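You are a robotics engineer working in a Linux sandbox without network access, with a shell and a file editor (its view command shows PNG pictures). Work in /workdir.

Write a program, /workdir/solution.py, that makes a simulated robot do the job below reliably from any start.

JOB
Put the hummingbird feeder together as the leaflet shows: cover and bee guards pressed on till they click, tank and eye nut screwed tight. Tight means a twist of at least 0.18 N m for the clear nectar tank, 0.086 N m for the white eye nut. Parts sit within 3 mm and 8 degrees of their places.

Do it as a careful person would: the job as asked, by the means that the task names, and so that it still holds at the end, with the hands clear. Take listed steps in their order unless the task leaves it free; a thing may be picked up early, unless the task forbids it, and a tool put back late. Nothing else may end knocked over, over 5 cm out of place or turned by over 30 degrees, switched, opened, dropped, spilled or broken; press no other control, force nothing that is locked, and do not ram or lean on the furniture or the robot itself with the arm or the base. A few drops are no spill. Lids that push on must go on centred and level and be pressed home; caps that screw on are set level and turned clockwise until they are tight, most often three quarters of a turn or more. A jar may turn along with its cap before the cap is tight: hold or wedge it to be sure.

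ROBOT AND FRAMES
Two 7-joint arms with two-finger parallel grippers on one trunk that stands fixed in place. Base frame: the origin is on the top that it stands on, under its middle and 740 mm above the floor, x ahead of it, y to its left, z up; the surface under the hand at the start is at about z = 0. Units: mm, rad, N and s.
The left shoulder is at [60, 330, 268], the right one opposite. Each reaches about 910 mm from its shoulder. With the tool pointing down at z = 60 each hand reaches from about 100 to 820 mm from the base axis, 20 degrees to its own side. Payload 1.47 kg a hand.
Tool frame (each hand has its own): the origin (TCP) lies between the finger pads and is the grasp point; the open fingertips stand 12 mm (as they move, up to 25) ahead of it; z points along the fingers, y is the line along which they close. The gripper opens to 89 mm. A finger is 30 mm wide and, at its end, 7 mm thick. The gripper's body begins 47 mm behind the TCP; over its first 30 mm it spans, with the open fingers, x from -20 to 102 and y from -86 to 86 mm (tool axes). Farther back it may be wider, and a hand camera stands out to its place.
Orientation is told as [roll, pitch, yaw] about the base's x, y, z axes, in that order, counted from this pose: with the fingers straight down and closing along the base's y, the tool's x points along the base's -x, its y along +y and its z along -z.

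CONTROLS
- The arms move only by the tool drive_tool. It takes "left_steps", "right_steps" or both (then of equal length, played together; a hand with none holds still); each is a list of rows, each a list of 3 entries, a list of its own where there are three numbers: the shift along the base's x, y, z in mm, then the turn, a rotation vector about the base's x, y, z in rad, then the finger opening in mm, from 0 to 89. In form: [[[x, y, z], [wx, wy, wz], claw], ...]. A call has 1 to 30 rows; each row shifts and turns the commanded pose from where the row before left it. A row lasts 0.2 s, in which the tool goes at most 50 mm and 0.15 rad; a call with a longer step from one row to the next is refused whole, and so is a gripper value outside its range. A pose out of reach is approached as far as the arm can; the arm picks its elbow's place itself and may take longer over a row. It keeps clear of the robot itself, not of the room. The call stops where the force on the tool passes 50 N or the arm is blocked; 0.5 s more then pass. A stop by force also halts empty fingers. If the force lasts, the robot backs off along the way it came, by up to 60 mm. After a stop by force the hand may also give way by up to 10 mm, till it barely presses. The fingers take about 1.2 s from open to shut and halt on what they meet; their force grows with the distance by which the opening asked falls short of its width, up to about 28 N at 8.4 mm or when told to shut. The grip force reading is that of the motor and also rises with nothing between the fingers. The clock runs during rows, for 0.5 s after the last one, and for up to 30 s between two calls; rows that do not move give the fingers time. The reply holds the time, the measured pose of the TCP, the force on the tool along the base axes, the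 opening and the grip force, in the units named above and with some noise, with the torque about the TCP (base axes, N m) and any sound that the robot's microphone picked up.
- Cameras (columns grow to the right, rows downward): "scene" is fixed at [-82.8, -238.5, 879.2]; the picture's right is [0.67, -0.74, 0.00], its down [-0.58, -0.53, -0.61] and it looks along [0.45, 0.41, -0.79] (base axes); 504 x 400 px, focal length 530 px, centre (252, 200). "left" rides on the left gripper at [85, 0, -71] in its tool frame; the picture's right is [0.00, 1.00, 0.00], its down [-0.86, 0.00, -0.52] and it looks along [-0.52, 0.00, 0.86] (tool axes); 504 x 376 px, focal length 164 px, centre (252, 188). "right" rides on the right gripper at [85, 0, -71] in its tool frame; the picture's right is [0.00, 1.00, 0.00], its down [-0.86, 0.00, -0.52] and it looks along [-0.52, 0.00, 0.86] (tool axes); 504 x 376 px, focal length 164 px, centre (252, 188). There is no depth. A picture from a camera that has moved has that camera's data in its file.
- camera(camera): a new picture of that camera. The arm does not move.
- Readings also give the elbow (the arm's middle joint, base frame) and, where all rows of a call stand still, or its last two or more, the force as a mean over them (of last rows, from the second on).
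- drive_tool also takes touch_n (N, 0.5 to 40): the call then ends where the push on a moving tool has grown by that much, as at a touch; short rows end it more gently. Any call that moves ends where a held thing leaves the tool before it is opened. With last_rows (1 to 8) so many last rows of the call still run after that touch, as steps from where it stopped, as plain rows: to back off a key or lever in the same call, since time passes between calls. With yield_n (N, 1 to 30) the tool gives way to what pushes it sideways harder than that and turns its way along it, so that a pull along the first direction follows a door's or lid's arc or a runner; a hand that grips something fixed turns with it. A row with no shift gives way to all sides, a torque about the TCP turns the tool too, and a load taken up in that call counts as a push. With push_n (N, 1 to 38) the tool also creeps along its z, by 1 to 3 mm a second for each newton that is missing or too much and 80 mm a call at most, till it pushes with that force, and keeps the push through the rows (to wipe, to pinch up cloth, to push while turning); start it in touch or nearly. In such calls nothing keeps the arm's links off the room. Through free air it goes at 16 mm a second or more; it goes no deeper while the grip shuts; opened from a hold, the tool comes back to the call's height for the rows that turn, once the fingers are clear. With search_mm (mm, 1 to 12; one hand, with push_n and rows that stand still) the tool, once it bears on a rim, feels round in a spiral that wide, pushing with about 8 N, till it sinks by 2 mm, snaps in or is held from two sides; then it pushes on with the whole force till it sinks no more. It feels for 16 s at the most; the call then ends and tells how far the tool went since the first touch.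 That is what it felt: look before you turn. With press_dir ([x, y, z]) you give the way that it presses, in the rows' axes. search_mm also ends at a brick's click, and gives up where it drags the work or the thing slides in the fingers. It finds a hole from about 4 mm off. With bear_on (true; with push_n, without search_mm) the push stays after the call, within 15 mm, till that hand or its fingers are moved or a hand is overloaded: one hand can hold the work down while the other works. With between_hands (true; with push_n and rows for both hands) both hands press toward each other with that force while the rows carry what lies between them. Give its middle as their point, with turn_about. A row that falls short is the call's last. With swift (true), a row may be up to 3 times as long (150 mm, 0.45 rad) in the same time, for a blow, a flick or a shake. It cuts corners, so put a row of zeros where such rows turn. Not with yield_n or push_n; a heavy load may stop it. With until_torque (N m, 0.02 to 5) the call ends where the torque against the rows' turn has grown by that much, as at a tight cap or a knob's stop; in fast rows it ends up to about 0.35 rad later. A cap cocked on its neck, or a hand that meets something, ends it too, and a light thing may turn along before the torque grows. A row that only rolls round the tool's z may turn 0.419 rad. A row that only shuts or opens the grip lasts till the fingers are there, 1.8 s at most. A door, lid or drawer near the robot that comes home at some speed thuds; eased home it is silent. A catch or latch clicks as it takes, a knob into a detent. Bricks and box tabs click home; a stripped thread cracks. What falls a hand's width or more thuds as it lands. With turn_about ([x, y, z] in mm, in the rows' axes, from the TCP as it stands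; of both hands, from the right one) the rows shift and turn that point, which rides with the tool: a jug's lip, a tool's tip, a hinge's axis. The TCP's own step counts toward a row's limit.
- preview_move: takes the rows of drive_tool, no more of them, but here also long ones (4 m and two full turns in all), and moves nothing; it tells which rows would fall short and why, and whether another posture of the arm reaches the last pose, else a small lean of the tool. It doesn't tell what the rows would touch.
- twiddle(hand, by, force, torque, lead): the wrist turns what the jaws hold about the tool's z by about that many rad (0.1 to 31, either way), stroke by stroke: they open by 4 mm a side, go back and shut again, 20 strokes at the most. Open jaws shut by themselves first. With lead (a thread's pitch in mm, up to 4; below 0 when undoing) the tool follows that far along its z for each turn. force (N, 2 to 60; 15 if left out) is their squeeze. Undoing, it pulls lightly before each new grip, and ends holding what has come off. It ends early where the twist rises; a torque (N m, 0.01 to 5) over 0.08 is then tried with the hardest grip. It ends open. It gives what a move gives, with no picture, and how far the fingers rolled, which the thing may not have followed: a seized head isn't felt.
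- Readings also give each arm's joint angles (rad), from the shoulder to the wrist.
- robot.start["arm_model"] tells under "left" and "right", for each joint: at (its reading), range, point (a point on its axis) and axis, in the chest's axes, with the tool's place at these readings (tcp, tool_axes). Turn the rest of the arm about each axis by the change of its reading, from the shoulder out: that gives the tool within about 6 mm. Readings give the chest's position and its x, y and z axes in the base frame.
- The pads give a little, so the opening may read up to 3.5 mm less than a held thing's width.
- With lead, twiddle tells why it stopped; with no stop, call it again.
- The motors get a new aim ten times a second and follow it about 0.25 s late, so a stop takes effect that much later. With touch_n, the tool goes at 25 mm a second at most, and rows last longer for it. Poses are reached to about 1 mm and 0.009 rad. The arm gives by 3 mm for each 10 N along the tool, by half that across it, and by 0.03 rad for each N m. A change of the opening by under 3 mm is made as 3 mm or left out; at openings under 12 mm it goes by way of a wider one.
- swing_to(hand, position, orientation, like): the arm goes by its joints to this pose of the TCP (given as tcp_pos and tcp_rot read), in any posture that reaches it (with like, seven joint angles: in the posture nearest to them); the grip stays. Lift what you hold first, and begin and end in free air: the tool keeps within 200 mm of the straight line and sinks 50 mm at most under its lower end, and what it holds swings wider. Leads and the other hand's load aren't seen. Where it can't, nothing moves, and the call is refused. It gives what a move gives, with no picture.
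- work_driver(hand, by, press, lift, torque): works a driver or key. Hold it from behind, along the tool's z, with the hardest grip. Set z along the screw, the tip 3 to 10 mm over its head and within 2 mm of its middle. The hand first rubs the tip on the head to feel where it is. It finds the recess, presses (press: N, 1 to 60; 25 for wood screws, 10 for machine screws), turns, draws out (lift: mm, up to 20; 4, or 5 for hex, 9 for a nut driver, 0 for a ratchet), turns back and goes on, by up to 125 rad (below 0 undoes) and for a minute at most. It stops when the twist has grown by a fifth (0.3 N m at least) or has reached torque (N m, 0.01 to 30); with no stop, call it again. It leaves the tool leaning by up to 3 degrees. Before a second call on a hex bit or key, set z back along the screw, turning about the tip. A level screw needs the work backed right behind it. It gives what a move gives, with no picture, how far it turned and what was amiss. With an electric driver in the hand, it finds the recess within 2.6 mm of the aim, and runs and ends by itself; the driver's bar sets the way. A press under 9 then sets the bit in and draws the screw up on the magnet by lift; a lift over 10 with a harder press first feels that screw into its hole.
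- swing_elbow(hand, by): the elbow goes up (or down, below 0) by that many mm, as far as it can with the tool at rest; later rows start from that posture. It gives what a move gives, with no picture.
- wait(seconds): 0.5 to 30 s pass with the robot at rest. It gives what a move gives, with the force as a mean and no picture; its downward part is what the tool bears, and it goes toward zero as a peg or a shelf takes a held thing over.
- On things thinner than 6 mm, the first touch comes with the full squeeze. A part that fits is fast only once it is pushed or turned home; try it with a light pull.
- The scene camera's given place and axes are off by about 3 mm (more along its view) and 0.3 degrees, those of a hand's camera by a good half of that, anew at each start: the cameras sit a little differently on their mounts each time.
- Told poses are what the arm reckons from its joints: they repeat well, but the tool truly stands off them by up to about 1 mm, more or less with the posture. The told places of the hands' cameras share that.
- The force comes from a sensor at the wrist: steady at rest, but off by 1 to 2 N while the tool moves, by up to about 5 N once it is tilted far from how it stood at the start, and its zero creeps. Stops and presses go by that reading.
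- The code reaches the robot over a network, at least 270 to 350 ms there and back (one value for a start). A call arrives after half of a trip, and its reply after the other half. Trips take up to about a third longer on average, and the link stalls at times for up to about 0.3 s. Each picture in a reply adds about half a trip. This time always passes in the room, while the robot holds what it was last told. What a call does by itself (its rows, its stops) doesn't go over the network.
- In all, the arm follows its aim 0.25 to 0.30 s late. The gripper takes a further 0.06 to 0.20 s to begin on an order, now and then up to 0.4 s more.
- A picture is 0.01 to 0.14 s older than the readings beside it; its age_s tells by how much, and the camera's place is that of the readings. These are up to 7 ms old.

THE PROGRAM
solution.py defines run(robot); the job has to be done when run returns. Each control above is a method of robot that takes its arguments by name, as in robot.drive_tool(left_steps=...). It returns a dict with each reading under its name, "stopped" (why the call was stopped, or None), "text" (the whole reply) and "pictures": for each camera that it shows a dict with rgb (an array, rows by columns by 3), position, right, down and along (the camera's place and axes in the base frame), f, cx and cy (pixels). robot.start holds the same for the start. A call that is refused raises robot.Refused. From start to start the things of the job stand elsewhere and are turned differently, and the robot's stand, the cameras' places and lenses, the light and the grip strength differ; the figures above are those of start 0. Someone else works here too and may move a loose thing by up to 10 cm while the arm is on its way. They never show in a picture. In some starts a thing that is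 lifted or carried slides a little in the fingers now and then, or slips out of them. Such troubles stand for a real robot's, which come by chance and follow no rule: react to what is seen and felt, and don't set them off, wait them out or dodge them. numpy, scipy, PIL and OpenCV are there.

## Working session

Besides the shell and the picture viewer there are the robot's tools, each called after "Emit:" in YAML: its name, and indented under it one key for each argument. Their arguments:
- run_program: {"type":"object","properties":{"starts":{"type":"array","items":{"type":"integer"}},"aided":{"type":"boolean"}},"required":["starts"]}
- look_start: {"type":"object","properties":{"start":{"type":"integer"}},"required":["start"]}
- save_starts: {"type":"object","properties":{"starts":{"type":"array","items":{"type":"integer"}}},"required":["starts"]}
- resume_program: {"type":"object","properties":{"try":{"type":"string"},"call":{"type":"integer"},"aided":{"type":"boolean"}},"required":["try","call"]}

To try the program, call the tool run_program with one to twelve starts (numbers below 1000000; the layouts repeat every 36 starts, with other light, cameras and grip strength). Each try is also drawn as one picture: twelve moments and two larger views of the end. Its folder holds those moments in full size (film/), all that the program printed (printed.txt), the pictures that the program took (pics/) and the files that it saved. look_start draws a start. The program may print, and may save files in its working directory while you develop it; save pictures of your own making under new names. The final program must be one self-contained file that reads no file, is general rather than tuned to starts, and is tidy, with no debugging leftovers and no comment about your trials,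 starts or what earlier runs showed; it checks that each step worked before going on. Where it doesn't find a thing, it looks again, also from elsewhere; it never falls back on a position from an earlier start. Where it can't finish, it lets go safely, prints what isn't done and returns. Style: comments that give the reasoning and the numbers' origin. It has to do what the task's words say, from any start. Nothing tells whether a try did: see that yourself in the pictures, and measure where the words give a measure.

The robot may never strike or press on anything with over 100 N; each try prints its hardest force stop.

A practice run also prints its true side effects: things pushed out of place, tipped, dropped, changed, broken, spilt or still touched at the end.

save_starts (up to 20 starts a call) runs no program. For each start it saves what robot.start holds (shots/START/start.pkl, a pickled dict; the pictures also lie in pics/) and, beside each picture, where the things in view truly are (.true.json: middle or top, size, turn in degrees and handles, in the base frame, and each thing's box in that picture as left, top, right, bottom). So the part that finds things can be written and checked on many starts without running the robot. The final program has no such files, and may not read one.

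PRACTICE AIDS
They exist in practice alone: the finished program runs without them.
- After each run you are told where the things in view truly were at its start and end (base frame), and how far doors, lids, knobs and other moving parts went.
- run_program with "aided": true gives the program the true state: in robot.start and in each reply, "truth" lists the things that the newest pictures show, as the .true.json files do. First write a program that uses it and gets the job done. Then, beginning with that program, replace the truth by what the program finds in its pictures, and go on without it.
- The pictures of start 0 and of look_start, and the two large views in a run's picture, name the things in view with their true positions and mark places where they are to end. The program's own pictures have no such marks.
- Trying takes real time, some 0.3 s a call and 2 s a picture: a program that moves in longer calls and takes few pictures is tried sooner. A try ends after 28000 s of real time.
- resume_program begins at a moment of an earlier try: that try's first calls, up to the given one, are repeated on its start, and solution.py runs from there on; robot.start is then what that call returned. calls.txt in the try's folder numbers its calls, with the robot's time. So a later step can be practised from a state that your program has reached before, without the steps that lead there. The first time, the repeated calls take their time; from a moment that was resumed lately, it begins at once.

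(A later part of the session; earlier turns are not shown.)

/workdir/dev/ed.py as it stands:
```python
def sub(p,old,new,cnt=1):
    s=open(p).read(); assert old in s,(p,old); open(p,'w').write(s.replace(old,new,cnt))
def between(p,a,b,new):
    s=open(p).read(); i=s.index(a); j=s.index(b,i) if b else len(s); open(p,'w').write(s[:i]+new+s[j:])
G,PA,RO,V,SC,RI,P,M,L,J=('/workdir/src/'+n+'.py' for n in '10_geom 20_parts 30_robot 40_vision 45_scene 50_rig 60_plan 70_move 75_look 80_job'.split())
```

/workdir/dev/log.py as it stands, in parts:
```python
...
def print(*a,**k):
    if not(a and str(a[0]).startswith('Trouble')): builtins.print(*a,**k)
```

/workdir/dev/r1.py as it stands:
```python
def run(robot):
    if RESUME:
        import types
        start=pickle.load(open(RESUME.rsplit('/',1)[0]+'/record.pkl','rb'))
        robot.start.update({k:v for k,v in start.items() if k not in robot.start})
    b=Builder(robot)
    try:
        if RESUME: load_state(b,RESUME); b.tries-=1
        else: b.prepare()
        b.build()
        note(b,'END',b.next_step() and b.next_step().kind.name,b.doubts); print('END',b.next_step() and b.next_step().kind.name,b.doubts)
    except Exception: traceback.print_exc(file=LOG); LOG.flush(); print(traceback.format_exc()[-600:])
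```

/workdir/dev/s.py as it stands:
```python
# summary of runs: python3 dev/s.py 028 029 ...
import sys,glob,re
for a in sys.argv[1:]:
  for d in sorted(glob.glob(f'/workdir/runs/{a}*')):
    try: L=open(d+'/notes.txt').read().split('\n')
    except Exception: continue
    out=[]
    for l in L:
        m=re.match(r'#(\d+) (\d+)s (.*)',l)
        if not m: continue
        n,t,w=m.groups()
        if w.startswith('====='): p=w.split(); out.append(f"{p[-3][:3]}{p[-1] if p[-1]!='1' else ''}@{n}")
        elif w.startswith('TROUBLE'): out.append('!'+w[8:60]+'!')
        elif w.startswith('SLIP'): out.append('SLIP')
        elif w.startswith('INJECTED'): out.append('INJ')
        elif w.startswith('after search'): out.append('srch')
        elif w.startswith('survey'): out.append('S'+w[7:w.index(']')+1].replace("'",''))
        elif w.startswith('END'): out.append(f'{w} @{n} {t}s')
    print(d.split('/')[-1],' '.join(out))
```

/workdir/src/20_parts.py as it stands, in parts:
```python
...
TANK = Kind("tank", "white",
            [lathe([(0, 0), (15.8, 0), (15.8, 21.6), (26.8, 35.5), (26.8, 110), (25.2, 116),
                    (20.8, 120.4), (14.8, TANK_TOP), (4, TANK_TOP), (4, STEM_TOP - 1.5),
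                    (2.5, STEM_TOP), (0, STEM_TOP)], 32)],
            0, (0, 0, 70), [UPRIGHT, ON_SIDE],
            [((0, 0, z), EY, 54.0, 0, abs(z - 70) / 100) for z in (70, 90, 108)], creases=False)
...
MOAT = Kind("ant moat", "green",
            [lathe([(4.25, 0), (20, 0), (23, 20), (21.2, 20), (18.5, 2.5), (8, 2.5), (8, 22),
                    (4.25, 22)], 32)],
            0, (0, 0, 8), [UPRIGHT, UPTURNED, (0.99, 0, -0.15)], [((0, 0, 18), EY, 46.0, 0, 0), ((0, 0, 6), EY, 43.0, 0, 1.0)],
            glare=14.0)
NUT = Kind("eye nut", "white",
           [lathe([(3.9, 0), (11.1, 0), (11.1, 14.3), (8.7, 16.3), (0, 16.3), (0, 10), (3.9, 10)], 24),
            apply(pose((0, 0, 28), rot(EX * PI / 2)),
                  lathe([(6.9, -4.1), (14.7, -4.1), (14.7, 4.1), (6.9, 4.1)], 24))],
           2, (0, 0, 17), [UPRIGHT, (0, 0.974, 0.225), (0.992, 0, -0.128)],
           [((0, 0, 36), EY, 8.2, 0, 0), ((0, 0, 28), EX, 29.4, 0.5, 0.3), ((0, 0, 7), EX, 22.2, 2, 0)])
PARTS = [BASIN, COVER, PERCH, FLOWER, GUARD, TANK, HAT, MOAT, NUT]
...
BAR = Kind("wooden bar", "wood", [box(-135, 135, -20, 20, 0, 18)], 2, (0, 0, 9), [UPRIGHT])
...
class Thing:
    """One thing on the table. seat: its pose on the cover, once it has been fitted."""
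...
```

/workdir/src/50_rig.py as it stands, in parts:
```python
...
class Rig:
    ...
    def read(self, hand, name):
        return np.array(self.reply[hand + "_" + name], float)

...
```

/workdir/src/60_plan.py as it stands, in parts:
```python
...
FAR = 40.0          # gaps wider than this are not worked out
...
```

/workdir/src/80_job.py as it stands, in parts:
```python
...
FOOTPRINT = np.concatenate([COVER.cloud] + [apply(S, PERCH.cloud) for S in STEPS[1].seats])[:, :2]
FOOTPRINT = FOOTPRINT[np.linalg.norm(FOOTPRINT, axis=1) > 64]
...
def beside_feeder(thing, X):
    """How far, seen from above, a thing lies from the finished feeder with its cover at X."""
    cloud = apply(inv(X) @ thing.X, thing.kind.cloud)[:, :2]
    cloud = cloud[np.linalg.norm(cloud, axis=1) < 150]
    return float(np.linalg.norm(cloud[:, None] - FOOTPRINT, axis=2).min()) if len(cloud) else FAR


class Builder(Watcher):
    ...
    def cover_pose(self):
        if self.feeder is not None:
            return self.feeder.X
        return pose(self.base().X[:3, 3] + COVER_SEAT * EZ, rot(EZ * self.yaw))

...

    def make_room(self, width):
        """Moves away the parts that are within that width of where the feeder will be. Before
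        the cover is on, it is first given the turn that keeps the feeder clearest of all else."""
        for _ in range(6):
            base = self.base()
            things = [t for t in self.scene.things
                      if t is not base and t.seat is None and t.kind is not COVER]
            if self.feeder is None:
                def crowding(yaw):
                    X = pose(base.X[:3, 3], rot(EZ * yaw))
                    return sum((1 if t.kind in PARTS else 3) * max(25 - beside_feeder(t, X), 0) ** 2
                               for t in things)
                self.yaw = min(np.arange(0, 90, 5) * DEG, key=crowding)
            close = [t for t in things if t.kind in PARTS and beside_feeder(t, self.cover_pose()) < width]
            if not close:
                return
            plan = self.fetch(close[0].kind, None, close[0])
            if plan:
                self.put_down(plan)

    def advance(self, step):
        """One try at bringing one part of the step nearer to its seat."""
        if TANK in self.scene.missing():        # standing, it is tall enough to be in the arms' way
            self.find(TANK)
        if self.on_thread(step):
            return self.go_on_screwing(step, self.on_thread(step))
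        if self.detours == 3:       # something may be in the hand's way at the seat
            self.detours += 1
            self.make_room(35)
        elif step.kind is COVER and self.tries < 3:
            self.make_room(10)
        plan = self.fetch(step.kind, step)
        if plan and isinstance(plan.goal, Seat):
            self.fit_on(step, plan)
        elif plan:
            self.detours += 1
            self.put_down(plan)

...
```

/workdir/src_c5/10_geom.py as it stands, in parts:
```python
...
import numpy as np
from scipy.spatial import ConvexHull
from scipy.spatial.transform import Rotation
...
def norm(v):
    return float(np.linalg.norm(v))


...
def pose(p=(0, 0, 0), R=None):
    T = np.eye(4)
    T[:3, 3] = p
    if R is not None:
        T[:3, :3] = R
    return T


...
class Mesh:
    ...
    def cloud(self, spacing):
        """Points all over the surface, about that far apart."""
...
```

```bash
cd /workdir && cat src/45_scene.py; cat /tmp/sim/all_1.txt
```

```text
# ======================================================================================
# What lies where
# ======================================================================================

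ON_TABLE = (5, 5, 1.0, 0.01, 0.01, 0.3)     # how far a lying thing may be off its guessed pose
ANY_WAY = (5, 5, 5, 0.3, 0.3, 0.3)          # the same for one that is propped up on another
BELIEVED, CLEAR = 0.3, 0.5                  # ratings: it is there; its pose is beyond doubt
CLOSE = 280.0                               # a camera this near tells how a small part lies
TABLE_MIDDLE = np.array([350.0, 0, 0])      # of what the two arms reach
PROBES = np.array([(1, 0, 0), (-1, 0, 0), (0, 1, 0), (0, -1, 0), (0, 0, 0.5)])
ALL_WAYS = [unit(d) for d in itertools.product((-1, 0, 1), repeat=3) if any(d)]


class Chart:
    """A square of the table seen from above; each place is taken mostly from the nearest picture."""

    def __init__(self, pictures, leaflet, centre, half, cell, z=10.0):
        self.pictures, self.cell = pictures, cell
        ticks = np.arange(-half, half, cell)
        x, y = np.meshgrid(centre[0] + ticks, centre[1] + ticks)
        self.places = np.stack([x, y, np.full(x.shape, z)], -1)
        self.pixels = [p.project(self.places).astype(np.float32) for p in pictures]
        self.weights = [sample(p.open_view(leaflet), uv)
                        * (500 / np.linalg.norm(self.places - p.eye, axis=-1)) ** 4
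                        for p, uv in zip(pictures, self.pixels)]

    def of(self, image):
        """The chart of image(picture). Where no picture is within about a metre it fades to 0."""
        return (sum(sample(image(p), uv) * w for p, uv, w in zip(self.pictures, self.pixels, self.weights))
                / np.maximum(sum(self.weights), 0.1))

    def patches(self, mask):
        """The connected patches of a mask, each as the places that it covers."""
        count, labels = cv2.connectedComponents(mask.astype(np.uint8))
        places, labels = self.places[labels > 0], labels[labels > 0]
        return [places[labels == k] for k in range(1, count)]


class Scene:
    """The things on the table, kept up to date from the pictures."""

    def __init__(self):
        self.things, self.leaflet = [], None
        self.log = []
        self.table = None
        self.hints = []             # (colour, place) of patches that no thing accounts for

    def loose(self, kind):
        return [t for t in self.things if t.kind is kind and t.seat is None]

    def missing(self):
        have = [t.kind for t in self.things]
        have += [BASIN, COVER] * have.count(BOWL)
        return [kind for kind in KINDS if have.count(kind) < kind.count]

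    def chart_table(self, pictures):
        """The leaflet stands square on the table. From the place before it, the table goes on in
        each direction till there is a row with hardly any grey in it."""
        X = pose(TABLE_MIDDLE) if self.leaflet is None else self.leaflet @ pose((-250, 0, 0))
        for _ in range(2):      # the second time the pictures know which grey is the table's
            chart = Chart(pictures, self.leaflet, X[:3, 3], 1200, 10.0)
            grey = chart.of(lambda p: p.share("table")) > 0.6
            xy = apply(inv(X), chart.places)[..., :2]
            low, high = np.full(2, -250.0), np.full(2, 250.0)
            for k in (1, 0):
                band = (xy[..., 1 - k] > low[1 - k]) & (xy[..., 1 - k] < high[1 - k])
                rows = np.round(xy[..., k][band] / 12).astype(int) + 150
                bare = np.nonzero(np.bincount(rows, grey[band], 301) <= 0.15 * np.bincount(rows, None, 301))[0]
                low[k], high[k] = 12 * (bare[bare < 150].max() - 149), 12 * (bare[bare >= 150].min() - 151)
            self.table = Table(X, low, high)
            for picture in pictures:
                picture.table = self.table
                picture.cache = {key: image for key, image in picture.cache.items() if key[0] == "open"}

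    def on_table(self, place, margin):
        """Whether a place is that far from the table's edge and from the leaflet."""
        if self.table.inside(place) < margin:
            return False
        if self.leaflet is not None:
            x, y, _ = apply(inv(self.leaflet), place)
            if x > 15 - margin and abs(y) < 205 + margin:
                return False
        return True

    def views(self, points, pictures, others):
        """The nearest pictures in which most of the points are in plain sight."""
        out, middle = [], points.mean(0)
        for picture in sorted(pictures, key=lambda p: norm(p.eye - middle)):
            if len(out) == 3 or (len(out) == 2 and norm(picture.eye - middle) > 1.5 * norm(out[0].eye - middle)):
                break
            seen = sample(picture.open_view(self.leaflet), picture.project(points)[None])[0] > 0.5
            for t in others:
                if (t.middle[2] > middle[2] + 15
                        and segment_distances(picture.eye, middle, t.middle[None])[0] < t.kind.radius):
                    seen &= picture.depth(t.kind.mesh, t.X, points - picture.eye) > 0.9
            if seen.mean() > 0.5:
                out.append(picture)
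        return out

    def masks(self, kind, near, pictures, others):
        """Each picture with the pixels that show neither the robot nor another known thing."""
        out = []
        for picture in pictures:
            mask = picture.open_view(self.leaflet)
            for t in others:
                if norm(t.middle - near) < t.kind.radius + kind.radius + 60:
                    shown = 1 if t.kind.colour == kind.colour else picture.share(t.kind.colour)
                    mask = mask * (1 - picture.silhouette([t], 0) * shown)
            out.append((picture, mask))
        return out

    def rate(self, kind, X, pictures, others, spread=ON_TABLE):
        """Fits a pose and rates it, 0 to 1, by its overlap with its colour and the edges found."""
        X, found = fit(kind, X, pictures, spread, (3, 2, 1.5), others=others)
        thing = Thing(kind, X)
        masks = self.masks(kind, thing.middle, pictures, others)
        overlap = match(kind, [X], thing.middle, 0, masks)[0][0]
        thing.rating = found * overlap
        thing.range = min(norm(p.eye - thing.middle) for p in pictures)
        low = apply(X, kind.hull)[:, 2].min()
        if abs(low) < 4:        # heights are seen less exactly than that; it lies on the table
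            thing.X = shifted(X, -low * EZ)
        thing.marks = (round(overlap, 2), round(found, 2), len(pictures))
        return thing

    def best_of(self, kind, guesses, near, reach, pictures, others, spread=ON_TABLE):
        """Fits the best matching guess for each way of lying, and the next best others that
        differ from those; gives their ratings."""
        ranked = match(kind, guesses, near, reach, self.masks(kind, near, pictures, others))
        good = [X for score, X in ranked if score >= max(0.25, 0.8 * ranked[0][0])]
        tried = list({kind.lie_of(X)[0]: X for X in good[::-1]}.values())
        for X in good:
            if len(tried) < 4 and all(kind.turn_between(X, Y) > 0.4 for Y in tried):
                tried.append(X)
        return [self.rate(kind, X, pictures, others, spread) for X in tried]

    def identify(self, kind, near, reach, pictures, others):
        """The thing of that kind that explains the pictures best within reach of a point."""
        guesses = guesses_for(kind, near)
        near = apply(guesses[-1], kind.middle)
        views = self.views(near + 0.5 * kind.radius * PROBES, pictures, others)
        if not views:
            return None
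        found = self.best_of(kind, guesses, near, reach, views, others)
        if (kind.radius < 35 and len(views) > 1 and norm(views[0].eye - near) < CLOSE
                and all(t.rating < CLEAR for t in found)):
            found += self.propped_up(kind, near, reach, views, others)
        # From afar, where they can't be told apart, the usual way of lying is the likelier.
        return max(found, key=lambda t: t.rating + 0.1 * (t.range > CLOSE and kind.lie_of(t.X)[0] == 0),
                   default=None)

    def standing_tank(self, near, pictures):
        """A standing tank is so tall that its patch on the chart lies far from its foot, which is
        where charts at several heights agree. It stands on the table or 5 mm higher, in the block."""
        charts = [Chart(pictures, self.leaflet, near, 200, 4.0, z) for z in (40, 75, 110)]
        white = np.min([chart.of(lambda p: p.share("white")) for chart in charts], 0)
        x, y, _ = charts[0].places.reshape(-1, 3)[cv2.blur(white, (9, 9)).argmax()]
        X = pose((x, y, 3))
        near = apply(X, TANK.middle)
        views = self.views(near + 0.5 * TANK.radius * PROBES, pictures, self.things)
        return self.best_of(TANK, [X], near, 20, views, self.things, (5, 5, 3, 0.02, 0.02, 0.01)) if views else []

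    def stand_tank(self):
        """Its foot is hard to see, so the height of a standing tank is taken from what it is on."""
        for tank in self.loose(TANK):
            if tank.X[2, 2] > 0.99 and tank.X[2, 3] < 10:
                held = any(norm((t.middle - tank.middle)[:2]) < 20 for t in self.loose(BLOCK))
                tank.X = shifted(tank.X, (5 * held - tank.X[2, 3]) * EZ)

    def propped_up(self, kind, near, reach, views, others):
        """Tries all ways of lying, at the height where the views' patches of colour coincide."""
        best, masks = (0.0, near), self.masks(kind, near, views, others)
        images = [p.share(kind.colour) * mask for p, mask in masks]
        for z in np.arange(6, 60, 3.0):
            chart = Chart(views, self.leaflet, near, kind.radius + 15, 1.5, z)
            both = np.min([sample(image, uv) for image, uv in zip(images, chart.pixels)], 0)
            if both.sum() > best[0]:
                best = (both.sum(), np.tensordot(both, chart.places, 2) / both.sum())
        if best[0] < 20:
            return []
        guesses = [shifted(X, best[1] - apply(X, kind.middle))
                   for X in guesses_for(kind, near, kind.lies + ALL_WAYS)]
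        found = self.best_of(kind, guesses, best[1], min(reach, 10), views, others, ANY_WAY)
        for thing in found:
            thing.rating -= 0.05        # more freedom fits a little better in any case
        return found

    def confirm(self, thing, pictures, anew=False):
        """Measures a known thing again if the pictures are good enough; forgets it if it is gone."""
        kind, others = thing.kind, [t for t in self.things if t is not thing]
        views = self.views(thing.middle + 0.5 * kind.radius * PROBES, pictures, others)
        if not views:
            return
        distance = norm(views[0].eye - thing.middle)
        masks = self.masks(kind, thing.middle, views, others)
        if not anew and (len(views) < 2 or distance > 0.8 * thing.range):
            if distance > 450 or match(kind, [thing.X], thing.middle, 3, masks)[0][0] > 0.25:
                return
        lying = kind.lie_of(thing.X)[1] < 0.1
        found = [self.rate(kind, thing.X, views, others, ON_TABLE if lying else ANY_WAY)]
        if thing.range > CLOSE or found[0].rating < max(CLEAR, 0.85 * thing.rating):
            found.append(self.identify(kind, thing.middle, 10, views, others))
        best = max((t for t in found if t is not None), key=lambda t: t.rating)
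        if best.rating < BELIEVED:
            self.things.remove(thing)
        else:
            thing.X, thing.rating, thing.range = best.X, best.rating, best.range
            thing.marks = best.marks

    def seeds(self, colour, chart):
        """(Middle, radius) of the patches of a colour that no known thing accounts for."""
        known = [t for t in self.things if t.kind.colour == colour or "wood" == colour
                 or (t.kind.colour, colour) == ("wood", "white")]
        mask = chart.of(lambda p: p.share(colour) * (1 - p.silhouette(known, 2))) > 0.35
        mask = cv2.morphologyEx(mask.astype(np.uint8), cv2.MORPH_CLOSE, np.ones((3, 3), np.uint8))
        least = 0.3 * min(kind.radius for kind in KINDS if kind.colour == colour)
        seeds = [(patch.mean(0), chart.cell * math.sqrt(len(patch) / PI)) for patch in chart.patches(mask)]
        return [(near, size) for near, size in seeds if least < size < 130 and self.on_table(near, 12)]

    def search(self, colour, chart):
        """Adds the things that the patches of one colour show; gives how many."""
        found, before = [], len(self.things)
        for near, size in self.seeds(colour, chart):
            self.hints.append((colour, near))
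            found += [self.identify(kind, near, 6 + size, chart.pictures, self.things) for kind in KINDS
                      if kind.colour == colour and 0.2 * kind.radius < size < 2 * kind.radius + 3]
            if colour in ("white", "wood") and size > 12 and TANK in self.missing():
                found += self.standing_tank(near, chart.pictures)
        # Parts in the feeder are no loose ones, even where it has turned unseen.
        seated = [t for t in self.things if t.seat is not None]
        found = [t for t in found if t is not None and sum(s.kind is t.kind for s in seated) < t.kind.count
                 and all(norm((s.middle - t.middle)[:2]) > 15 for s in seated if s.kind is t.kind)]
        self.log += found

        def belief(thing):      # one too many of a kind needs better proof
            return thing.rating - 0.2 * (thing.kind not in self.missing())

        while found and belief(max(found, key=belief)) > BELIEVED:
            best = max(found, key=belief)
            self.things.append(best)
            found = [t for t in found if norm((t.middle - best.middle)[:2])
                     > 0.5 * (t.kind.radius + best.kind.radius)]
        return len(self.things) - before

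    def update(self, pictures, centre, half, target=None):
        """Checks the loose things round a place against the pictures and looks for new ones."""
        for thing in sorted(self.things, key=lambda t: t is not target):
            if (thing.seat is None and thing.kind is not BOWL
                    and norm((thing.middle - centre)[:2]) < half + thing.kind.radius):
                self.confirm(thing, pictures, thing is target)
        chart = Chart(pictures, self.leaflet, centre, half, 1.5 if half < 300 else 3.0)
        for _ in range(3):      # things that touch make one patch and come to light in turn
            self.hints = []
            if not sum([self.search(c, chart) for c in ("wood", "red", "white", "green", "yellow")]):
                break
        self.stand_tank()
4 1 DONE 686 calls 44s aside 2 | [] []
0 1 DONE 674 calls 43s aside 2 | ['swing 62'] []
1 1 DONE 643 calls 43s aside 2 | [] []
2 1 DONE 675 calls 48s aside 2 | [] []
3 1 DONE 691 calls 57s aside 2 | ['SHORT 463 would fall short row 5 joint', 'swing 463'] []
5 1 DONE 680 calls 100s aside 2 | [] ["the left hand can't get at the tank", "the left hand can't get at the tank"]
8 1 DONE 715 calls 76s aside 2 | [] []
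9 1 DONE 692 calls 60s aside 2 | ['SHORT 452 would fall short row 5 joint', 'swing 452'] []
13 1 DONE 690 calls 68s aside 2 | ['SHORT 460 would fall short row 1 joint', 'swing 460'] []
16 1 DONE 654 calls 41s aside 2 | ['SHORT 429 would fall short row 5 joint', 'swing 429'] []
21 1 DONE 689 calls 52s aside 2 | [] []
22 1 DONE 693 calls 55s aside 2 | [] ["the left hand can't get at the perch"]
23 1 DONE 685 calls 40s aside 2 | ['SHORT 451 would fall short row 15 joint', 'SHORT 458 would fall short row 3 joint', 'swing 458'] ['the left hand did not arrive (out of reach)']
19 1 FAILED eye nut 597 calls 181s aside 2 | [] ['there is no way to take the eye nut', 'there is no way to take the eye nut', 'there is no way to take the eye nut', 'there is no way to take the eye nut', 'there is no way to take the eye nut', 'there is no way to take the eye nut', 'there is no way to take the eye nut', 'there is no way to take the eye nut']
24 1 DONE 687 calls 61s aside 2 | [] []
25 1 DONE 722 calls 53s aside 2 | [] []
26 1 DONE 668 calls 51s aside 2 | [] []
```

```bash
cd /workdir && grep -n -A8 "===== eye nut try 1$" /tmp/sim/19_1/notes.txt | cut -c1-200; grep -h '"name": "[^"]*nut' -A8 shots/19/pics/*.true.json | tr -d '\n ' | cut -c1-300; echo; grep -B6 -A6 "SHORT" /tmp/sim/16_1/log.txt | cut -c1-200; grep -B12 -A3 "SHORT 451" /tmp/sim/23_1/log.txt | cut -c1-200
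```

```text
115:#552 47s ===== eye nut try 1
116-#552 54s plan eye nut [184.  214.   14.1] yaw 32.5 tilt 103.0 None
117-#557 61s plan eye nut [184.  214.   14.1] yaw 32.5 tilt 103.0 None
118-#557 61s TROUBLE there is no way to take the eye nut
119-#557 61s ===== eye nut try 2
120-#557 67s plan eye nut [184.  214.   14.1] yaw 32.5 tilt 103.0 None
121-#561 74s plan eye nut [184.  214.   14.1] yaw 32.5 tilt 103.0 None
122-#561 74s TROUBLE there is no way to take the eye nut
123-#561 74s ===== eye nut try 3

423 swi r 0 {'by': 400} p [397.9, -438.0, 225.0] r [ 0.   -0.    2.88] F [0, 0, 0] Tz 0 op 89.0 sw -27 q7 2.622 ['']
424 pre r ['would fall short row 3 joint']
425 pre r ['would fall short row 3 joint']
426 pre r ['would fall short row 3 joint']
427 pre r ['would fall short row 3 joint']
428 pre r ['would fall short row 3 joint']
#428 26s EVENT SHORT 429 would fall short row 5 joint
429 dri r 5  p [397.9, -438.0, 411.3] r [ 0.   -0.    2.88] F [0, 0, 0] Tz 0 op 89.0 sw -7 q7 3.007 ['']
#429 26s EVENT swing 429
430 swi r 0 {'position': [440.1, -329.9, 440.0], 'like': [-4.440892098500626e-14, -0.2622127775328769, 3.5083047578154947e-14, 1.7003971087762064, 9.221946947694835e-15, 1.7034083223464642, -8.8817841
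431 pre r 
432 dri r 10  p [480.0, -460.0, 225.0] r [-0.    0.    2.88] F [0, 0, 0] Tz 0 op 89.0 sw 1 q7 -0.031 ['']
433 cam r 
441 dri l 2  p [407.8, 417.0, 137.3] r [-0.  -0.  -2.9] F [0, 0, 0] Tz 0 op 53.0 sw -6 q7 0.103 ['']
442 cam l 
443 pre l 
444 dri l 7  p [490.5, 440.0, 89.3] r [-0.    0.92  3.14] F [0, 0, 0] Tz 0 op 53.0 sw -44 q7 -0.972 ['']
445 swi l 0 {'by': 400} p [490.5, 440.0, 89.3] r [-0.    0.92  3.14] F [0, 0, 0] Tz 0 op 53.0 sw -2 q7 -0.052 ['']
446 dri l 1  p [490.5, 440.0, 77.2] r [-0.    0.92 -3.14] F [0, 0, 0] Tz 0 op 53.0 sw -2 q7 -0.082 ['']
447 dri l 1  p [490.5, 440.0, 77.2] r [-0.    0.92 -3.14] F [0, 0, 0] Tz 0 op 66.0 sw -2 q7 -0.082 ['']
448 dri l 3  p [454.8, 440.0, 104.6] r [-0.    0.92 -3.14] F [0, 0, 0] Tz 0 op 66.0 sw -1 q7 -0.043 ['']
#448 28s ===== tank try 2
#448 28s plan tank [500.  440.   -0.1] yaw 0.0 tilt 0.0 left Seat cost 1.10 w 54.0 lean 0>0 to [ 373. -108.   28.]
449 pre l ['would fall short row 5 joint']
450 pre l 
#450 28s EVENT SHORT 451 would fall short row 15 joint
451 dri l 20  p [427.2, 423.3, 255.0] r [ 0.05  0.22 -2.94] F [0, 0, 0] Tz 0 op 66.0 sw 0 q7 2.993 ['']
#451 28s TROUBLE the left hand did not arrive (out of reach)
#451 28s ===== tank try 3
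```

```bash
cd /workdir && cat /tmp/sim/all_1.txt | tail -10 | cut -c1-260; cat > /tmp/e.py <<'EOF'
exec(open('dev/ed.py').read())
sub(J,'''    cloud = cloud[np.linalg.norm(cloud, axis=1) < 150]
    return float(np.linalg.norm(cloud[:, None] - FOOTPRINT, axis=2).min()) if len(cloud) else FAR''','''    return float(cKDTree(FOOTPRINT).query(cloud)[0].min())''')
sub(G,"import ConvexHull","import ConvexHull, cKDTree")
sub(J,"def make_room(self, width):","def make_room(self, width, kinds=PARTS):")
sub(J,"close = [t for t in things if t.kind in PARTS and beside_feeder(t, self.cover_pose()) < width]","close = [t for t in things if t.kind in kinds and not t.moved\n                     and beside_feeder(t, self.cover_pose()) < width]")
sub(J,'''            self.make_room(10)
''','''            self.make_room(10)
        elif step.kind is TANK and self.tries < 3:      # the hat will keep the hand that far off
            self.make_room(75, (MOAT, NUT))
''')
EOF
python3 /tmp/e.py; cat > /tmp/t.py <<'EOF'
exec(open('/workdir/dev/rec.py').read())
t=Thing(BAR,pose((300,0,0)));t0=time.time()
for i in range(100): beside_feeder(t,pose((100,0,0)))
print(time.time()-t0,len(BAR.cloud),len(FOOTPRINT))
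EOF
python3 /tmp/t.py
```

```text
16 1 DONE 654 calls 41s aside 2 | ['SHORT 429 would fall short row 5 joint', 'swing 429'] []
21 1 DONE 689 calls 52s aside 2 | [] []
22 1 DONE 693 calls 55s aside 2 | [] ["the left hand can't get at the perch"]
23 1 DONE 685 calls 40s aside 2 | ['SHORT 451 would fall short row 15 joint', 'SHORT 458 would fall short row 3 joint', 'swing 458'] ['the left hand did not arrive (out of reach)']
19 1 FAILED eye nut 597 calls 181s aside 2 | [] ['there is no way to take the eye nut', 'there is no way to take the eye nut', 'there is no way to take the eye nut', 'there is no way to take the eye nut', 'there is no way to take the eye nut', 'there is no way
24 1 DONE 687 calls 61s aside 2 | [] []
25 1 DONE 722 calls 53s aside 2 | [] []
26 1 DONE 668 calls 51s aside 2 | [] []
27 1 DONE 746 calls 64s aside 2 | ['swing 502'] []
28 1 DONE 638 calls 31s aside 2 | ['swing 416'] []
0.06010246276855469 832 520
```

```bash
cd /workdir && rm dev/drop.py && cat > mk.sh <<'EOF'
#!/bin/sh
# ./mk.sh [runs/NNN_startS/state_CALL.pkl]   (dev build with logging)
cd /workdir && (cat src/[1-8]*.py dev/log.py; if [ -n "$1" ]; then echo "RESUME='/workdir/$1'"; else echo "RESUME=None"; fi; cat dev/r1.py) > solution.py && python3 -m py_compile solution.py
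EOF
sleep 200; tail -8 /tmp/sim/all_1.txt | cut -c1-260; pgrep -f dev/sim.py | wc -l; python3 dev/sim.py 19 1 | tail -1 | cut -c1-300; ./mk.sh
```

```text
28 1 DONE 638 calls 31s aside 2 | ['swing 416'] []
29 1 DONE 668 calls 47s aside 2 | [] ["the left hand can't get at the bee guard"]
30 1 DONE 716 calls 60s aside 2 | [] []
32 1 DONE 665 calls 37s aside 2 | [] []
31 1 DONE 696 calls 66s aside 2 | [] []
34 1 DONE 660 calls 44s aside 2 | [] []
35 1 DONE 733 calls 53s aside 2 | [] []
20 1 DONE 706 calls 46s aside 2 | [] []
0
19 1 DONE 711 calls 61s aside 2 | [] []
```

Emit:
run_program:
  starts: [2,4,8,9,13,16,19,21]

```text
start 2: the program ran to its end; ended at 1943 s after 1016 calls; force stops 0; side effects: none; picture: runs/034_start2/film.png
truly, at the start (base frame, mm): feeder basin middle [477.0, 253.0, 12.0], turned 166.0 degrees; green perch middle [332.0, 218.0, 8.0], turned 92.0 degrees; white feeder flower middle [305.0, 310.0, 6.0], turned 127.0 degrees; green perch middle [171.0, -29.0, 8.0], turned 57.0 degrees; white feeder flower middle [495.0, 62.0, 6.0], turned -56.0 degrees; green perch middle [288.0, -106.0, 12.0], turned -130.0 degrees; white feeder flower middle [358.0, -82.0, 6.0], turned 66.0 degrees; green perch middle [125.0, 159.0, 8.0], turned 21.0 degrees; white feeder flower middle [201.0, -212.0, 6.0], turned 70.0 degrees; red rain hat middle [568.0, 516.0, 15.0], turned 93.0 degrees; green ant moat middle [392.0, 716.0, 11.0], turned 44.0 degrees; feeder cover middle [75.0, 499.0, 16.0], turned 82.0 degrees; yellow bee guard middle [383.0, 139.0, 8.0], turned 171.0 degrees; yellow bee guard middle [325.0, 39.0, 8.0], turned -37.0 degrees; yellow bee guard middle [432.0, 14.0, 8.0], turned 54.0 degrees; yellow bee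 guard middle [578.0, -111.0, 8.0], turned -19.0 degrees
truly, at the end (base frame, mm): feeder basin middle [513.0, 245.0, 12.0], turned 180.0 degrees; green perch middle [573.0, 179.0, 30.0], turned -51.0 degrees; white feeder flower middle [479.0, 214.0, 34.0], turned 153.0 degrees; green perch middle [448.0, 183.0, 29.0], turned -137.0 degrees; white feeder flower middle [546.0, 210.0, 34.0], turned -44.0 degrees; green perch middle [577.0, 307.0, 32.0], turned 44.0 degrees; white feeder flower middle [546.0, 277.0, 34.0], turned -176.0 degrees; green perch middle [451.0, 311.0, 29.0], turned 133.0 degrees; white feeder flower middle [481.0, 279.0, 34.0], turned 131.0 degrees; red rain hat middle [568.0, 516.0, 15.0], turned 93.0 degrees; green ant moat middle [392.0, 716.0, 11.0], turned 44.0 degrees; feeder cover middle [513.0, 245.0, 32.0], turned 43.0 degrees; yellow bee guard middle [480.0, 213.0, 47.0], turned -126.0 degrees; yellow bee guard middle [441.0, -40.0, 8.0], turned -68.0 degrees; yellow bee guard middle [545.0, 211.0, 47.0], turned 68.0 degrees; clear nectar tank middle [259.0, 624.0, 27.0], turned 13.0 degrees
END ['2 x bee guard not fitted', '1 x tank not fitted', '1 x rain hat not fitted', '1 x ant moat not fitted', '1 x eye nut not fitted']

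start 4: the program ran to its end; ended at 2483 s after 1373 calls; force stops 0; side effects: none; picture: runs/034_start4/film.png
truly, at the start (base frame, mm): feeder basin middle [259.0, 166.0, 12.0], turned 105.0 degrees; green perch middle [69.0, 196.0, 8.0], turned -149.0 degrees; white feeder flower middle [160.0, -19.0, 6.0], turned 1.0 degrees; green perch middle [464.0, 47.0, 8.0], turned 151.0 degrees; white feeder flower middle [581.0, -287.0, 6.0], turned -107.0 degrees; green perch middle [371.0, -324.0, 8.0], turned -81.0 degrees; white feeder flower middle [444.0, -93.0, 6.0], turned 171.0 degrees; green perch middle [390.0, -34.0, 8.0], turned -155.0 degrees; white feeder flower middle [521.0, -93.0, 6.0], turned 59.0 degrees; red rain hat middle [418.0, 296.0, 15.0], turned 0.0 degrees; green ant moat middle [651.0, 358.0, 11.0], turned -54.0 degrees; feeder cover middle [209.0, 486.0, 16.0], turned 110.0 degrees; yellow bee guard middle [360.0, -143.0, 8.0], turned -5.0 degrees; yellow bee guard middle [175.0, 66.0, 8.0], turned 177.0 degrees; yellow bee guard middle [333.0, -45.0, 8.0], turned -122.0 degrees; yellow bee guard middle [138.0, -136.0, 8.0], turned -172.0 degrees
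truly, at the end (base frame, mm): feeder basin middle [291.0, 269.0, 12.0], turned 33.0 degrees; green perch middle [264.0, 354.0, 29.0], turned 108.0 degrees; white feeder flower middle [247.0, 254.0, 34.0], turned -94.0 degrees; green perch middle [377.0, 296.0, 29.0], turned 18.0 degrees; white feeder flower middle [276.0, 312.0, 34.0], turned -179.0 degrees; green perch middle [360.0, 184.0, 12.0], turned -5.0 degrees; white feeder flower middle [334.0, 282.0, 34.0], turned 168.0 degrees; green perch middle [205.0, 242.0, 29.0], turned -162.0 degrees; white feeder flower middle [304.0, 225.0, 34.0], turned 178.0 degrees; red rain hat middle [291.0, 269.0, 151.0], turned -31.0 degrees; green ant moat middle [291.0, 268.0, 177.0], turned 176.0 degrees; feeder cover middle [291.0, 269.0, 32.0], turned -72.0 degrees; yellow bee guard middle [305.0, 225.0, 47.0], turned 178.0 degrees; yellow bee guard middle [335.0, 282.0, 47.0], turned 112.0 degrees; yellow bee guard middle [247.0, 255.0, 47.0], turned -157.0 degrees; clear nectar tank middle [291.0, 269.0, 114.0], turned 64.0 degrees
END []

start 8: the program ran to its end; ended at 2384 s after 1402 calls; force stops 0; side effects: none; picture: runs/034_start8/film.png
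truly, at the start (base frame, mm): feeder basin middle [306.0, 157.0, 12.0], turned -96.0 degrees; green perch middle [255.0, 26.0, 8.0], turned -19.0 degrees; white feeder flower middle [413.0, 56.0, 6.0], turned 158.0 degrees; green perch middle [309.0, -48.0, 8.0], turned -123.0 degrees; white feeder flower middle [285.0, -165.0, 6.0], turned -110.0 degrees; green perch middle [158.0, 85.0, 8.0], turned 163.0 degrees; white feeder flower middle [72.0, -169.0, 6.0], turned -104.0 degrees; green perch middle [41.0, -98.0, 8.0], turned -53.0 degrees; white feeder flower middle [219.0, -187.0, 6.0], turned -178.0 degrees; red rain hat middle [425.0, 375.0, 15.0], turned -92.0 degrees; feeder cover middle [212.0, 345.0, 16.0], turned -88.0 degrees; yellow bee guard middle [222.0, -34.0, 8.0], turned -33.0 degrees; yellow bee guard middle [366.0, -197.0, 8.0], turned 154.0 degrees; yellow bee guard middle [320.0, -291.0, 8.0], turned 8.0 degrees; yellow bee guard middle [353.0, 24.0, 8.0], turned -129.0 degrees; clear nectar tank middle [219.0, 511.0, 27.0], turned 145.0 degrees
truly, at the end (base frame, mm): feeder basin middle [306.0, 157.0, 12.0], turned -96.0 degrees; green perch middle [255.0, 26.0, 8.0], turned -19.0 degrees; white feeder flower middle [413.0, 56.0, 6.0], turned 158.0 degrees; green perch middle [309.0, -48.0, 8.0], turned -123.0 degrees; white feeder flower middle [285.0, -165.0, 6.0], turned -110.0 degrees; green perch middle [158.0, 85.0, 8.0], turned 163.0 degrees; white feeder flower middle [72.0, -169.0, 6.0], turned -104.0 degrees; green perch middle [41.0, -98.0, 8.0], turned -53.0 degrees; white feeder flower middle [219.0, -187.0, 6.0], turned -178.0 degrees; red rain hat middle [425.0, 375.0, 15.0], turned -92.0 degrees; feeder cover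 middle [212.0, 345.0, 16.0], turned -88.0 degrees; yellow bee guard middle [222.0, -34.0, 8.0], turned -33.0 degrees; yellow bee guard middle [366.0, -197.0, 8.0], turned 154.0 degrees; yellow bee guard middle [320.0, -291.0, 8.0], turned 8.0 degrees; yellow bee guard middle [353.0, 24.0, 8.0], turned -129.0 degrees; clear nectar tank middle [219.0, 511.0, 27.0], turned 145.0 degrees
END ['the cover is not on the basin, and nothing is fitted to it']

start 9: the program ran to its end; ended at 1654 s after 945 calls; force stops 0; side effects: none; picture: runs/034_start9/film.png
truly, at the start (base frame, mm): feeder basin middle [381.0, -9.0, 12.0], turned 180.0 degrees; green perch middle [388.0, -244.0, 8.0], turned 33.0 degrees; white feeder flower middle [406.0, -160.0, 6.0], turned 109.0 degrees; green perch middle [393.0, -385.0, 8.0], turned -147.0 degrees; white feeder flower middle [616.0, -275.0, 6.0], turned -130.0 degrees; green perch middle [518.0, -39.0, 8.0], turned 59.0 degrees; green perch middle [313.0, -274.0, 13.0], turned -111.0 degrees; white feeder flower middle [562.0, -337.0, 6.0], turned 102.0 degrees; red rain hat middle [470.0, 236.0, 15.0], turned -107.0 degrees; green ant moat middle [358.0, 410.0, 11.0], turned -78.0 degrees; feeder cover middle [282.0, 208.0, 16.0], turned -90.0 degrees; yellow bee guard middle [584.0, -418.0, 8.0], turned -70.0 degrees; yellow bee guard middle [450.0, -230.0, 8.0], turned -86.0 degrees; yellow bee guard middle [333.0, -117.0, 8.0], turned -148.0 degrees; yellow bee guard middle [345.0, -195.0, 8.0], turned 175.0 degrees; clear nectar tank middle [266.0, 452.0, 27.0], turned 23.0 degrees
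truly, at the end (base frame, mm): feeder basin middle [385.0, -15.0, 12.0], turned 109.0 degrees; green perch middle [450.0, 47.0, 29.0], turned 44.0 degrees; white feeder flower middle [417.0, -48.0, 34.0], turned 24.0 degrees; green perch middle [322.0, 50.0, 29.0], turned 134.0 degrees; white feeder flower middle [352.0, 20.0, 34.0], turned 135.0 degrees; green perch middle [447.0, -80.0, 29.0], turned -46.0 degrees; white feeder flower middle [419.0, 17.0, 34.0], turned -28.0 degrees; green perch middle [319.0, -77.0, 29.0], turned -136.0 degrees; white feeder flower middle [350.0, -46.0, 34.0], turned 151.0 degrees; red rain hat middle [385.0, -15.0, 151.0], turned 158.0 degrees; green ant moat middle [385.0, -14.0, 177.0], turned 159.0 degrees; feeder cover middle [385.0, -15.0, 32.0], turned -136.0 degrees; yellow bee guard middle [353.0, 18.0, 47.0], turned -90.0 degrees; yellow bee guard middle [351.0, -47.0, 47.0], turned 149.0 degrees; yellow bee guard middle [418.0, 17.0, 47.0], turned 111.0 degrees; clear nectar tank middle [385.0, -15.0, 114.0], turned -165.0 degrees
END []

start 13: the program ran to its end; ended at 1530 s after 867 calls; force stops 0; side effects: none; picture: runs/034_start13/film.png
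truly, at the start (base frame, mm): feeder basin middle [358.0, -29.0, 12.0], turned -71.0 degrees; green perch middle [380.0, -400.0, 8.0], turned 62.0 degrees; white feeder flower middle [161.0, -194.0, 6.0], turned 129.0 degrees; green perch middle [382.0, -277.0, 8.0], turned 92.0 degrees; white feeder flower middle [509.0, -183.0, 6.0], turned -29.0 degrees; green perch middle [407.0, -199.0, 8.0], turned 21.0 degrees; white feeder flower middle [487.0, -59.0, 6.0], turned 15.0 degrees; green perch middle [133.0, -479.0, 8.0], turned -173.0 degrees; white feeder flower middle [448.0, -279.0, 6.0], turned 115.0 degrees; red rain hat middle [448.0, 147.0, 15.0], turned -157.0 degrees; green ant moat middle [245.0, 348.0, 11.0], turned 173.0 degrees; feeder cover middle [151.0, 91.0, 16.0], turned -3.0 degrees; yellow bee guard middle [475.0, -5.0, 8.0], turned -129.0 degrees; yellow bee guard middle [324.0, -196.0, 8.0], turned -86.0 degrees; yellow bee guard middle [609.0, -393.0, 8.0], turned -115.0 degrees; yellow bee guard middle [456.0, -481.0, 8.0], turned 149.0 degrees
truly, at the end (base frame, mm): feeder basin middle [367.0, -47.0, 12.0], turned 143.0 degrees; green perch middle [280.0, -23.0, 29.0], turned 165.0 degrees; white feeder flower middle [412.0, -60.0, 34.0], turned -23.0 degrees; green perch middle [454.0, -71.0, 29.0], turned -15.0 degrees; green perch middle [343.0, -134.0, 29.0], turned -105.0 degrees; white feeder flower middle [354.0, -92.0, 34.0], turned -106.0 degrees; white feeder flower middle [323.0, -33.0, 34.0], turned 91.0 degrees; red rain hat middle [367.0, -47.0, 151.0], turned 67.0 degrees; green ant moat middle [367.0, -47.0, 177.0], turned 8.0 degrees; feeder cover middle [367.0, -47.0, 32.0], turned -105.0 degrees; yellow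 bee guard middle [411.0, -59.0, 47.0], turned 92.0 degrees; yellow bee guard middle [322.0, -35.0, 47.0], turned 147.0 degrees; yellow bee guard middle [355.0, -91.0, 47.0], turned 68.0 degrees; clear nectar tank middle [367.0, -47.0, 114.0], turned 122.0 degrees; white eye nut middle [367.0, -47.0, 209.0], turned -39.0 degrees
END []

start 16: the program ran to its end; ended at 1420 s after 863 calls; force stops 1, the hardest at 50 N; side effects: none; picture: runs/034_start16/film.png
truly, at the start (base frame, mm): feeder basin middle [395.0, -219.0, 12.0], turned 26.0 degrees; green perch middle [156.0, -678.0, 8.0], turned 145.0 degrees; white feeder flower middle [276.0, -322.0, 6.0], turned 173.0 degrees; green perch middle [545.0, -562.0, 8.0], turned -75.0 degrees; white feeder flower middle [172.0, -236.0, 6.0], turned -121.0 degrees; green perch middle [382.0, -335.0, 8.0], turned 55.0 degrees; white feeder flower middle [438.0, -614.0, 6.0], turned 17.0 degrees; green perch middle [337.0, -559.0, 8.0], turned -37.0 degrees; white feeder flower middle [512.0, -402.0, 6.0], turned -149.0 degrees; red rain hat middle [571.0, 15.0, 15.0], turned 96.0 degrees; green ant moat middle [257.0, 172.0, 11.0], turned -133.0 degrees; feeder cover middle [274.0, 5.0, 16.0], turned -174.0 degrees; yellow bee guard middle [230.0, -215.0, 8.0], turned 54.0 degrees; yellow bee guard middle [449.0, -361.0, 8.0], turned 77.0 degrees; yellow bee guard middle [508.0, -283.0, 8.0], turned -5.0 degrees; yellow bee guard middle [415.0, -557.0, 8.0], turned -141.0 degrees
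truly, at the end (base frame, mm): feeder basin middle [400.0, -222.0, 12.0], turned -46.0 degrees; green perch middle [328.0, -167.0, 29.0], turned 143.0 degrees; white feeder flower middle [436.0, -248.0, 34.0], turned 107.0 degrees; green perch middle [455.0, -150.0, 29.0], turned 53.0 degrees; white feeder flower middle [371.0, -259.0, 34.0], turned -129.0 degrees; green perch middle [471.0, -276.0, 29.0], turned -37.0 degrees; white feeder flower middle [428.0, -186.0, 34.0], turned -20.0 degrees; green perch middle [345.0, -293.0, 29.0], turned -127.0 degrees; white feeder flower middle [363.0, -194.0, 34.0], turned -147.0 degrees; red rain hat middle [400.0, -221.0, 151.0], turned 45.0 degrees; green ant moat middle [399.0, -221.0, 177.0], turned 130.0 degrees; feeder cover middle [400.0, -222.0, 32.0], turned 53.0 degrees; yellow bee guard middle [428.0, -185.0, 47.0], turned -68.0 degrees; yellow bee guard middle [363.0, -194.0, 47.0], turned 33.0 degrees; yellow bee guard middle [436.0, -250.0, 47.0], turned -77.0 degrees; yellow bee guard middle [372.0, -258.0, 47.0], turned 133.0 degrees
END []

start 19: the program ran to its end; ended at 2099 s after 1139 calls; force stops 0; side effects: none; picture: runs/034_start19/film.png
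truly, at the start (base frame, mm): feeder basin middle [275.0, 128.0, 12.0], turned 171.0 degrees; green perch middle [421.0, 172.0, 8.0], turned -143.0 degrees; white feeder flower middle [199.0, 271.0, 6.0], turned 111.0 degrees; green perch middle [179.0, -30.0, 8.0], turned -90.0 degrees; white feeder flower middle [93.0, -185.0, 6.0], turned -169.0 degrees; green perch middle [452.0, -312.0, 8.0], turned 38.0 degrees; white feeder flower middle [522.0, -229.0, 6.0], turned 62.0 degrees; green perch middle [332.0, 2.0, 8.0], turned 67.0 degrees; white feeder flower middle [431.0, -112.0, 6.0], turned 141.0 degrees; red rain hat middle [467.0, 349.0, 15.0], turned 0.0 degrees; green ant moat middle [243.0, 339.0, 11.0], turned 157.0 degrees; feeder cover middle [83.0, 550.0, 16.0], turned 28.0 degrees; yellow bee guard middle [369.0, 359.0, 8.0], turned 0.0 degrees; yellow bee guard middle [379.0, -95.0, 8.0], turned -140.0 degrees; yellow bee guard middle [386.0, -228.0, 8.0], turned 68.0 degrees; clear nectar tank middle [302.0, 490.0, 27.0], turned -105.0 degrees
truly, at the end (base frame, mm): feeder basin middle [289.0, 177.0, 12.0], turned 105.0 degrees; green perch middle [402.0, -441.0, 8.0], turned -15.0 degrees; green perch middle [265.0, 90.0, 29.0], turned -105.0 degrees; white feeder flower middle [245.0, 190.0, 34.0], turned 93.0 degrees; green perch middle [228.0, 253.0, 8.0], turned -179.0 degrees; white feeder flower middle [277.0, 134.0, 34.0], turned 112.0 degrees; green perch middle [582.0, -360.0, 8.0], turned 1.0 degrees; red rain hat middle [288.0, 177.0, 151.0], turned -44.0 degrees; green ant moat middle [289.0, 177.0, 177.0], turned 37.0 degrees; feeder cover middle [289.0, 177.0, 32.0], turned 165.0 degrees; white eye nut middle [289.0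, 177.0, 209.0], turned 57.0 degrees; drying block middle [440.0, 525.0, 11.0], turned -90.0 degrees; honey biscuit box middle [315.0, -975.0, 20.0], turned 0.0 degrees
END []

start 21: the program ran to its end; ended at 1675 s after 949 calls; force stops 0; side effects: none; picture: runs/034_start21/film.png
truly, at the start (base frame, mm): feeder basin middle [343.0, 140.0, 12.0], turned -71.0 degrees; green perch middle [140.0, -148.0, 8.0], turned -9.0 degrees; white feeder flower middle [434.0, -245.0, 6.0], turned -27.0 degrees; green perch middle [151.0, -16.0, 8.0], turned -46.0 degrees; white feeder flower middle [191.0, -339.0, 6.0], turned -88.0 degrees; green perch middle [480.0, 78.0, 8.0], turned -32.0 degrees; white feeder flower middle [573.0, -280.0, 6.0], turned -154.0 degrees; green perch middle [407.0, -3.0, 8.0], turned 145.0 degrees; white feeder flower middle [370.0, -126.0, 6.0], turned -50.0 degrees; red rain hat middle [521.0, 365.0, 15.0], turned -93.0 degrees; green ant moat middle [577.0, 485.0, 11.0], turned 42.0 degrees; feeder cover middle [164.0, 508.0, 16.0], turned -106.0 degrees; yellow bee guard middle [216.0, 202.0, 8.0], turned 25.0 degrees; yellow bee guard middle [496.0, -57.0, 8.0], turned -83.0 degrees; yellow bee guard middle [320.0, -201.0, 8.0], turned 112.0 degrees; clear nectar tank middle [341.0, 530.0, 27.0], turned 146.0 degrees
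truly, at the end (base frame, mm): feeder basin middle [349.0, 132.0, 12.0], turned -116.0 degrees; green perch middle [285.0, 68.0, 29.0], turned -135.0 degrees; white feeder flower middle [317.0, 99.0, 34.0], turned -64.0 degrees; green perch middle [412.0, 68.0, 29.0], turned -45.0 degrees; green perch middle [413.0, 195.0, 29.0], turned 45.0 degrees; green perch middle [285.0, 195.0, 29.0], turned 135.0 degrees; red rain hat middle [349.0, 132.0, 151.0], turned -135.0 degrees; green ant moat middle [349.0, 132.0, 177.0], turned -12.0 degrees; feeder cover middle [349.0, 132.0, 32.0], turned 135.0 degrees; clear nectar tank middle [349.0, 132.0, 114.0], turned 56.0 degrees; white eye nut middle [349.0, 132.0, 209.0], turned 24.0 degrees; drying block middle [440.0, 525.0, 11.0], turned -90.0 degrees
END []
```

```bash
cd /workdir && python3 dev/s.py 034 | cut -c1-2300; grep heard runs/034*/log.txt | grep -v snap | cut -c1-260
```

```text
034_start13 S[] cov@46 per@91 per@120 per@147 per@180 srch flo@236 flo@263 flo@292 flo@321 srch gua@370 srch gua@400 srch gua@444 srch gua@485 tan@513 SLIP tan2@544 hat@609 moa@641 nut@670 !the eye nut has slipped out! nut2@692 nut3@721 END [] @867 1910s
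034_start16 S[] cov@45 per@94 per@126 per@161 per@192 flo@219 flo@248 flo@276 flo@309 srch gua@344 srch gua@379 gua@410 gua@438 tan@487 tan2@521 hat@584 moa@611 nut@637 nut2@664 END [] @863 1936s
034_start19 S[] cov@43 SLIP cov2@76 per@129 per@156 per@185 per@215 srch !the perch is not in its seat! per2@258 per3@288 per4@311 flo@342 !the grip on the flower failed! flo2@357 flo3@397 srch srch srch flo4@459 srch srch srch flo5@522 flo@550 flo@583 flo@611 gua@638 srch gua@669 gua@704 gua@736 tan@767 SLIP tan2@826 hat@893 moa@926 nut@956 nut2@990 END [] @1139 2439s
034_start2 S[] cov@43 per@98 per@125 per@159 per2@189 per@221 flo@257 flo@289 srch flo@321 flo@348 gua@374 srch gua@403 srch gua@446 SLIP gua2@476 srch SLIP srch gua3@527 srch srch srch gua4@590 srch srch srch gua5@651 srch srch srch gua6@710 srch srch srch gua7@774 srch srch srch gua8@838 srch srch srch gua9@899 srch srch srch gua10@957 srch srch srch END ['2 x bee guard not fitted', '1 x tank not fitted', '1 x rain hat not fitted', '1 x ant moat not fitted', '1 x eye nut not fitted'] @1016 2854s
034_start21 S[] cov@45 per@104 per@134 per@164 per@197 flo@227 flo@254 flo@280 flo@328 gua@364 SLIP gua2@390 srch gua@436 gua@479 gua@507 gua2@537 gua3@571 gua4@600 tan@640 tan2@703 hat@762 moa@793 nut@820 END [] @949 2043s
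034_start4 S[] cov@45 SLIP cov2@72 per@124 per@175 !the perch has slipped out! per2@198 per@235 per@265 flo@299 flo@324 srch flo@358 flo@387 gua@417 gua@457 gua@497 SLIP gua2@522 srch srch srch gua3@590 srch srch srch gua4@650 srch srch srch gua5@716 srch srch srch gua6@773 !the bee guard has slipped out! gua7@794 gua8@821 gua9@849 gua@915 srch tan@945 tan2@1042 hat@1105 moa@1139 nut@1170 nut2@1199 nut3@1229 END [] @1373 3234s
034_start8 S[cover, tank, rain hat, ant moat] cov@45 S[cover, tank, rain hat, ant moat] S[cover, tank, rain hat, ant moat] S[cover, tank, rain hat, ant moat] !no tank is to be found! cov2@165 S[cover, tank, rain hat, ant moat] S[cover, tank, rain hat, ant moat] S[cover, tank, rain hat, ant moat] !no tank is to be found! cov3@286 S[cover, tank, rain hat, ant moat] S[cover, tank, rain hat, ant moat] S[cover, tank, rain hat, ant moat, wooden block] !no tank is to be found! cov4@416 S[cover, tank, rain hat, ant moat] S[cover, tank, rain hat, ant moat] S[cover, tank, rain hat, ant moat] !no tank is to be found! cov5@538 S[cover, tank, rain hat, ant moat] S[cover, tank, rain hat, ant moat] S[cover, tank, rain hat, ant moat] !no tank is to be found! cov6@670 S[cover, tank, rain hat, ant moat] S[cover, tank, rain hat, ant moat] S[cover, tank, rain hat, ant moat] !no tank is to be found! cov7@800 S[cover, tank, rain hat, ant moat] S[cover, tank, rain hat, ant moat] S[cover, tank, rain hat, ant moat, wooden block] !no tank is to be found! cov8@937 S[cover, tank, rain hat, ant moat, wooden block] S[cover, tank, rain hat, ant moat] S[cover, tank, rain hat, ant moat] !no tank is to be found! cov9@1148 S[cover, tank, rain hat, ant moat] S[cover, tank, rain hat, ant moat] S[cover, tank, rain hat, ant moat] !no tank is to be found! cov10@1269 S[cover, tank, rain hat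, ant moat] S[cover, tank, rain hat, ant moat] S[cover, tank, rain hat, ant moat] !no tank is to be found! END ['the cover is not on the basin, and nothing is fitted to it'] @1402 1571s
034_start9 S[] cov@45 per@91 per@128 per@159 per2@186 per@214 flo@246 flo@271 flo@302 flo@328 gua@389 gua@432 gua@459 gua@489 tan@532 tan2@562 hat@622 moa@653 nut@682 nut2@709 nut3@737 END [] @945 2047s
```

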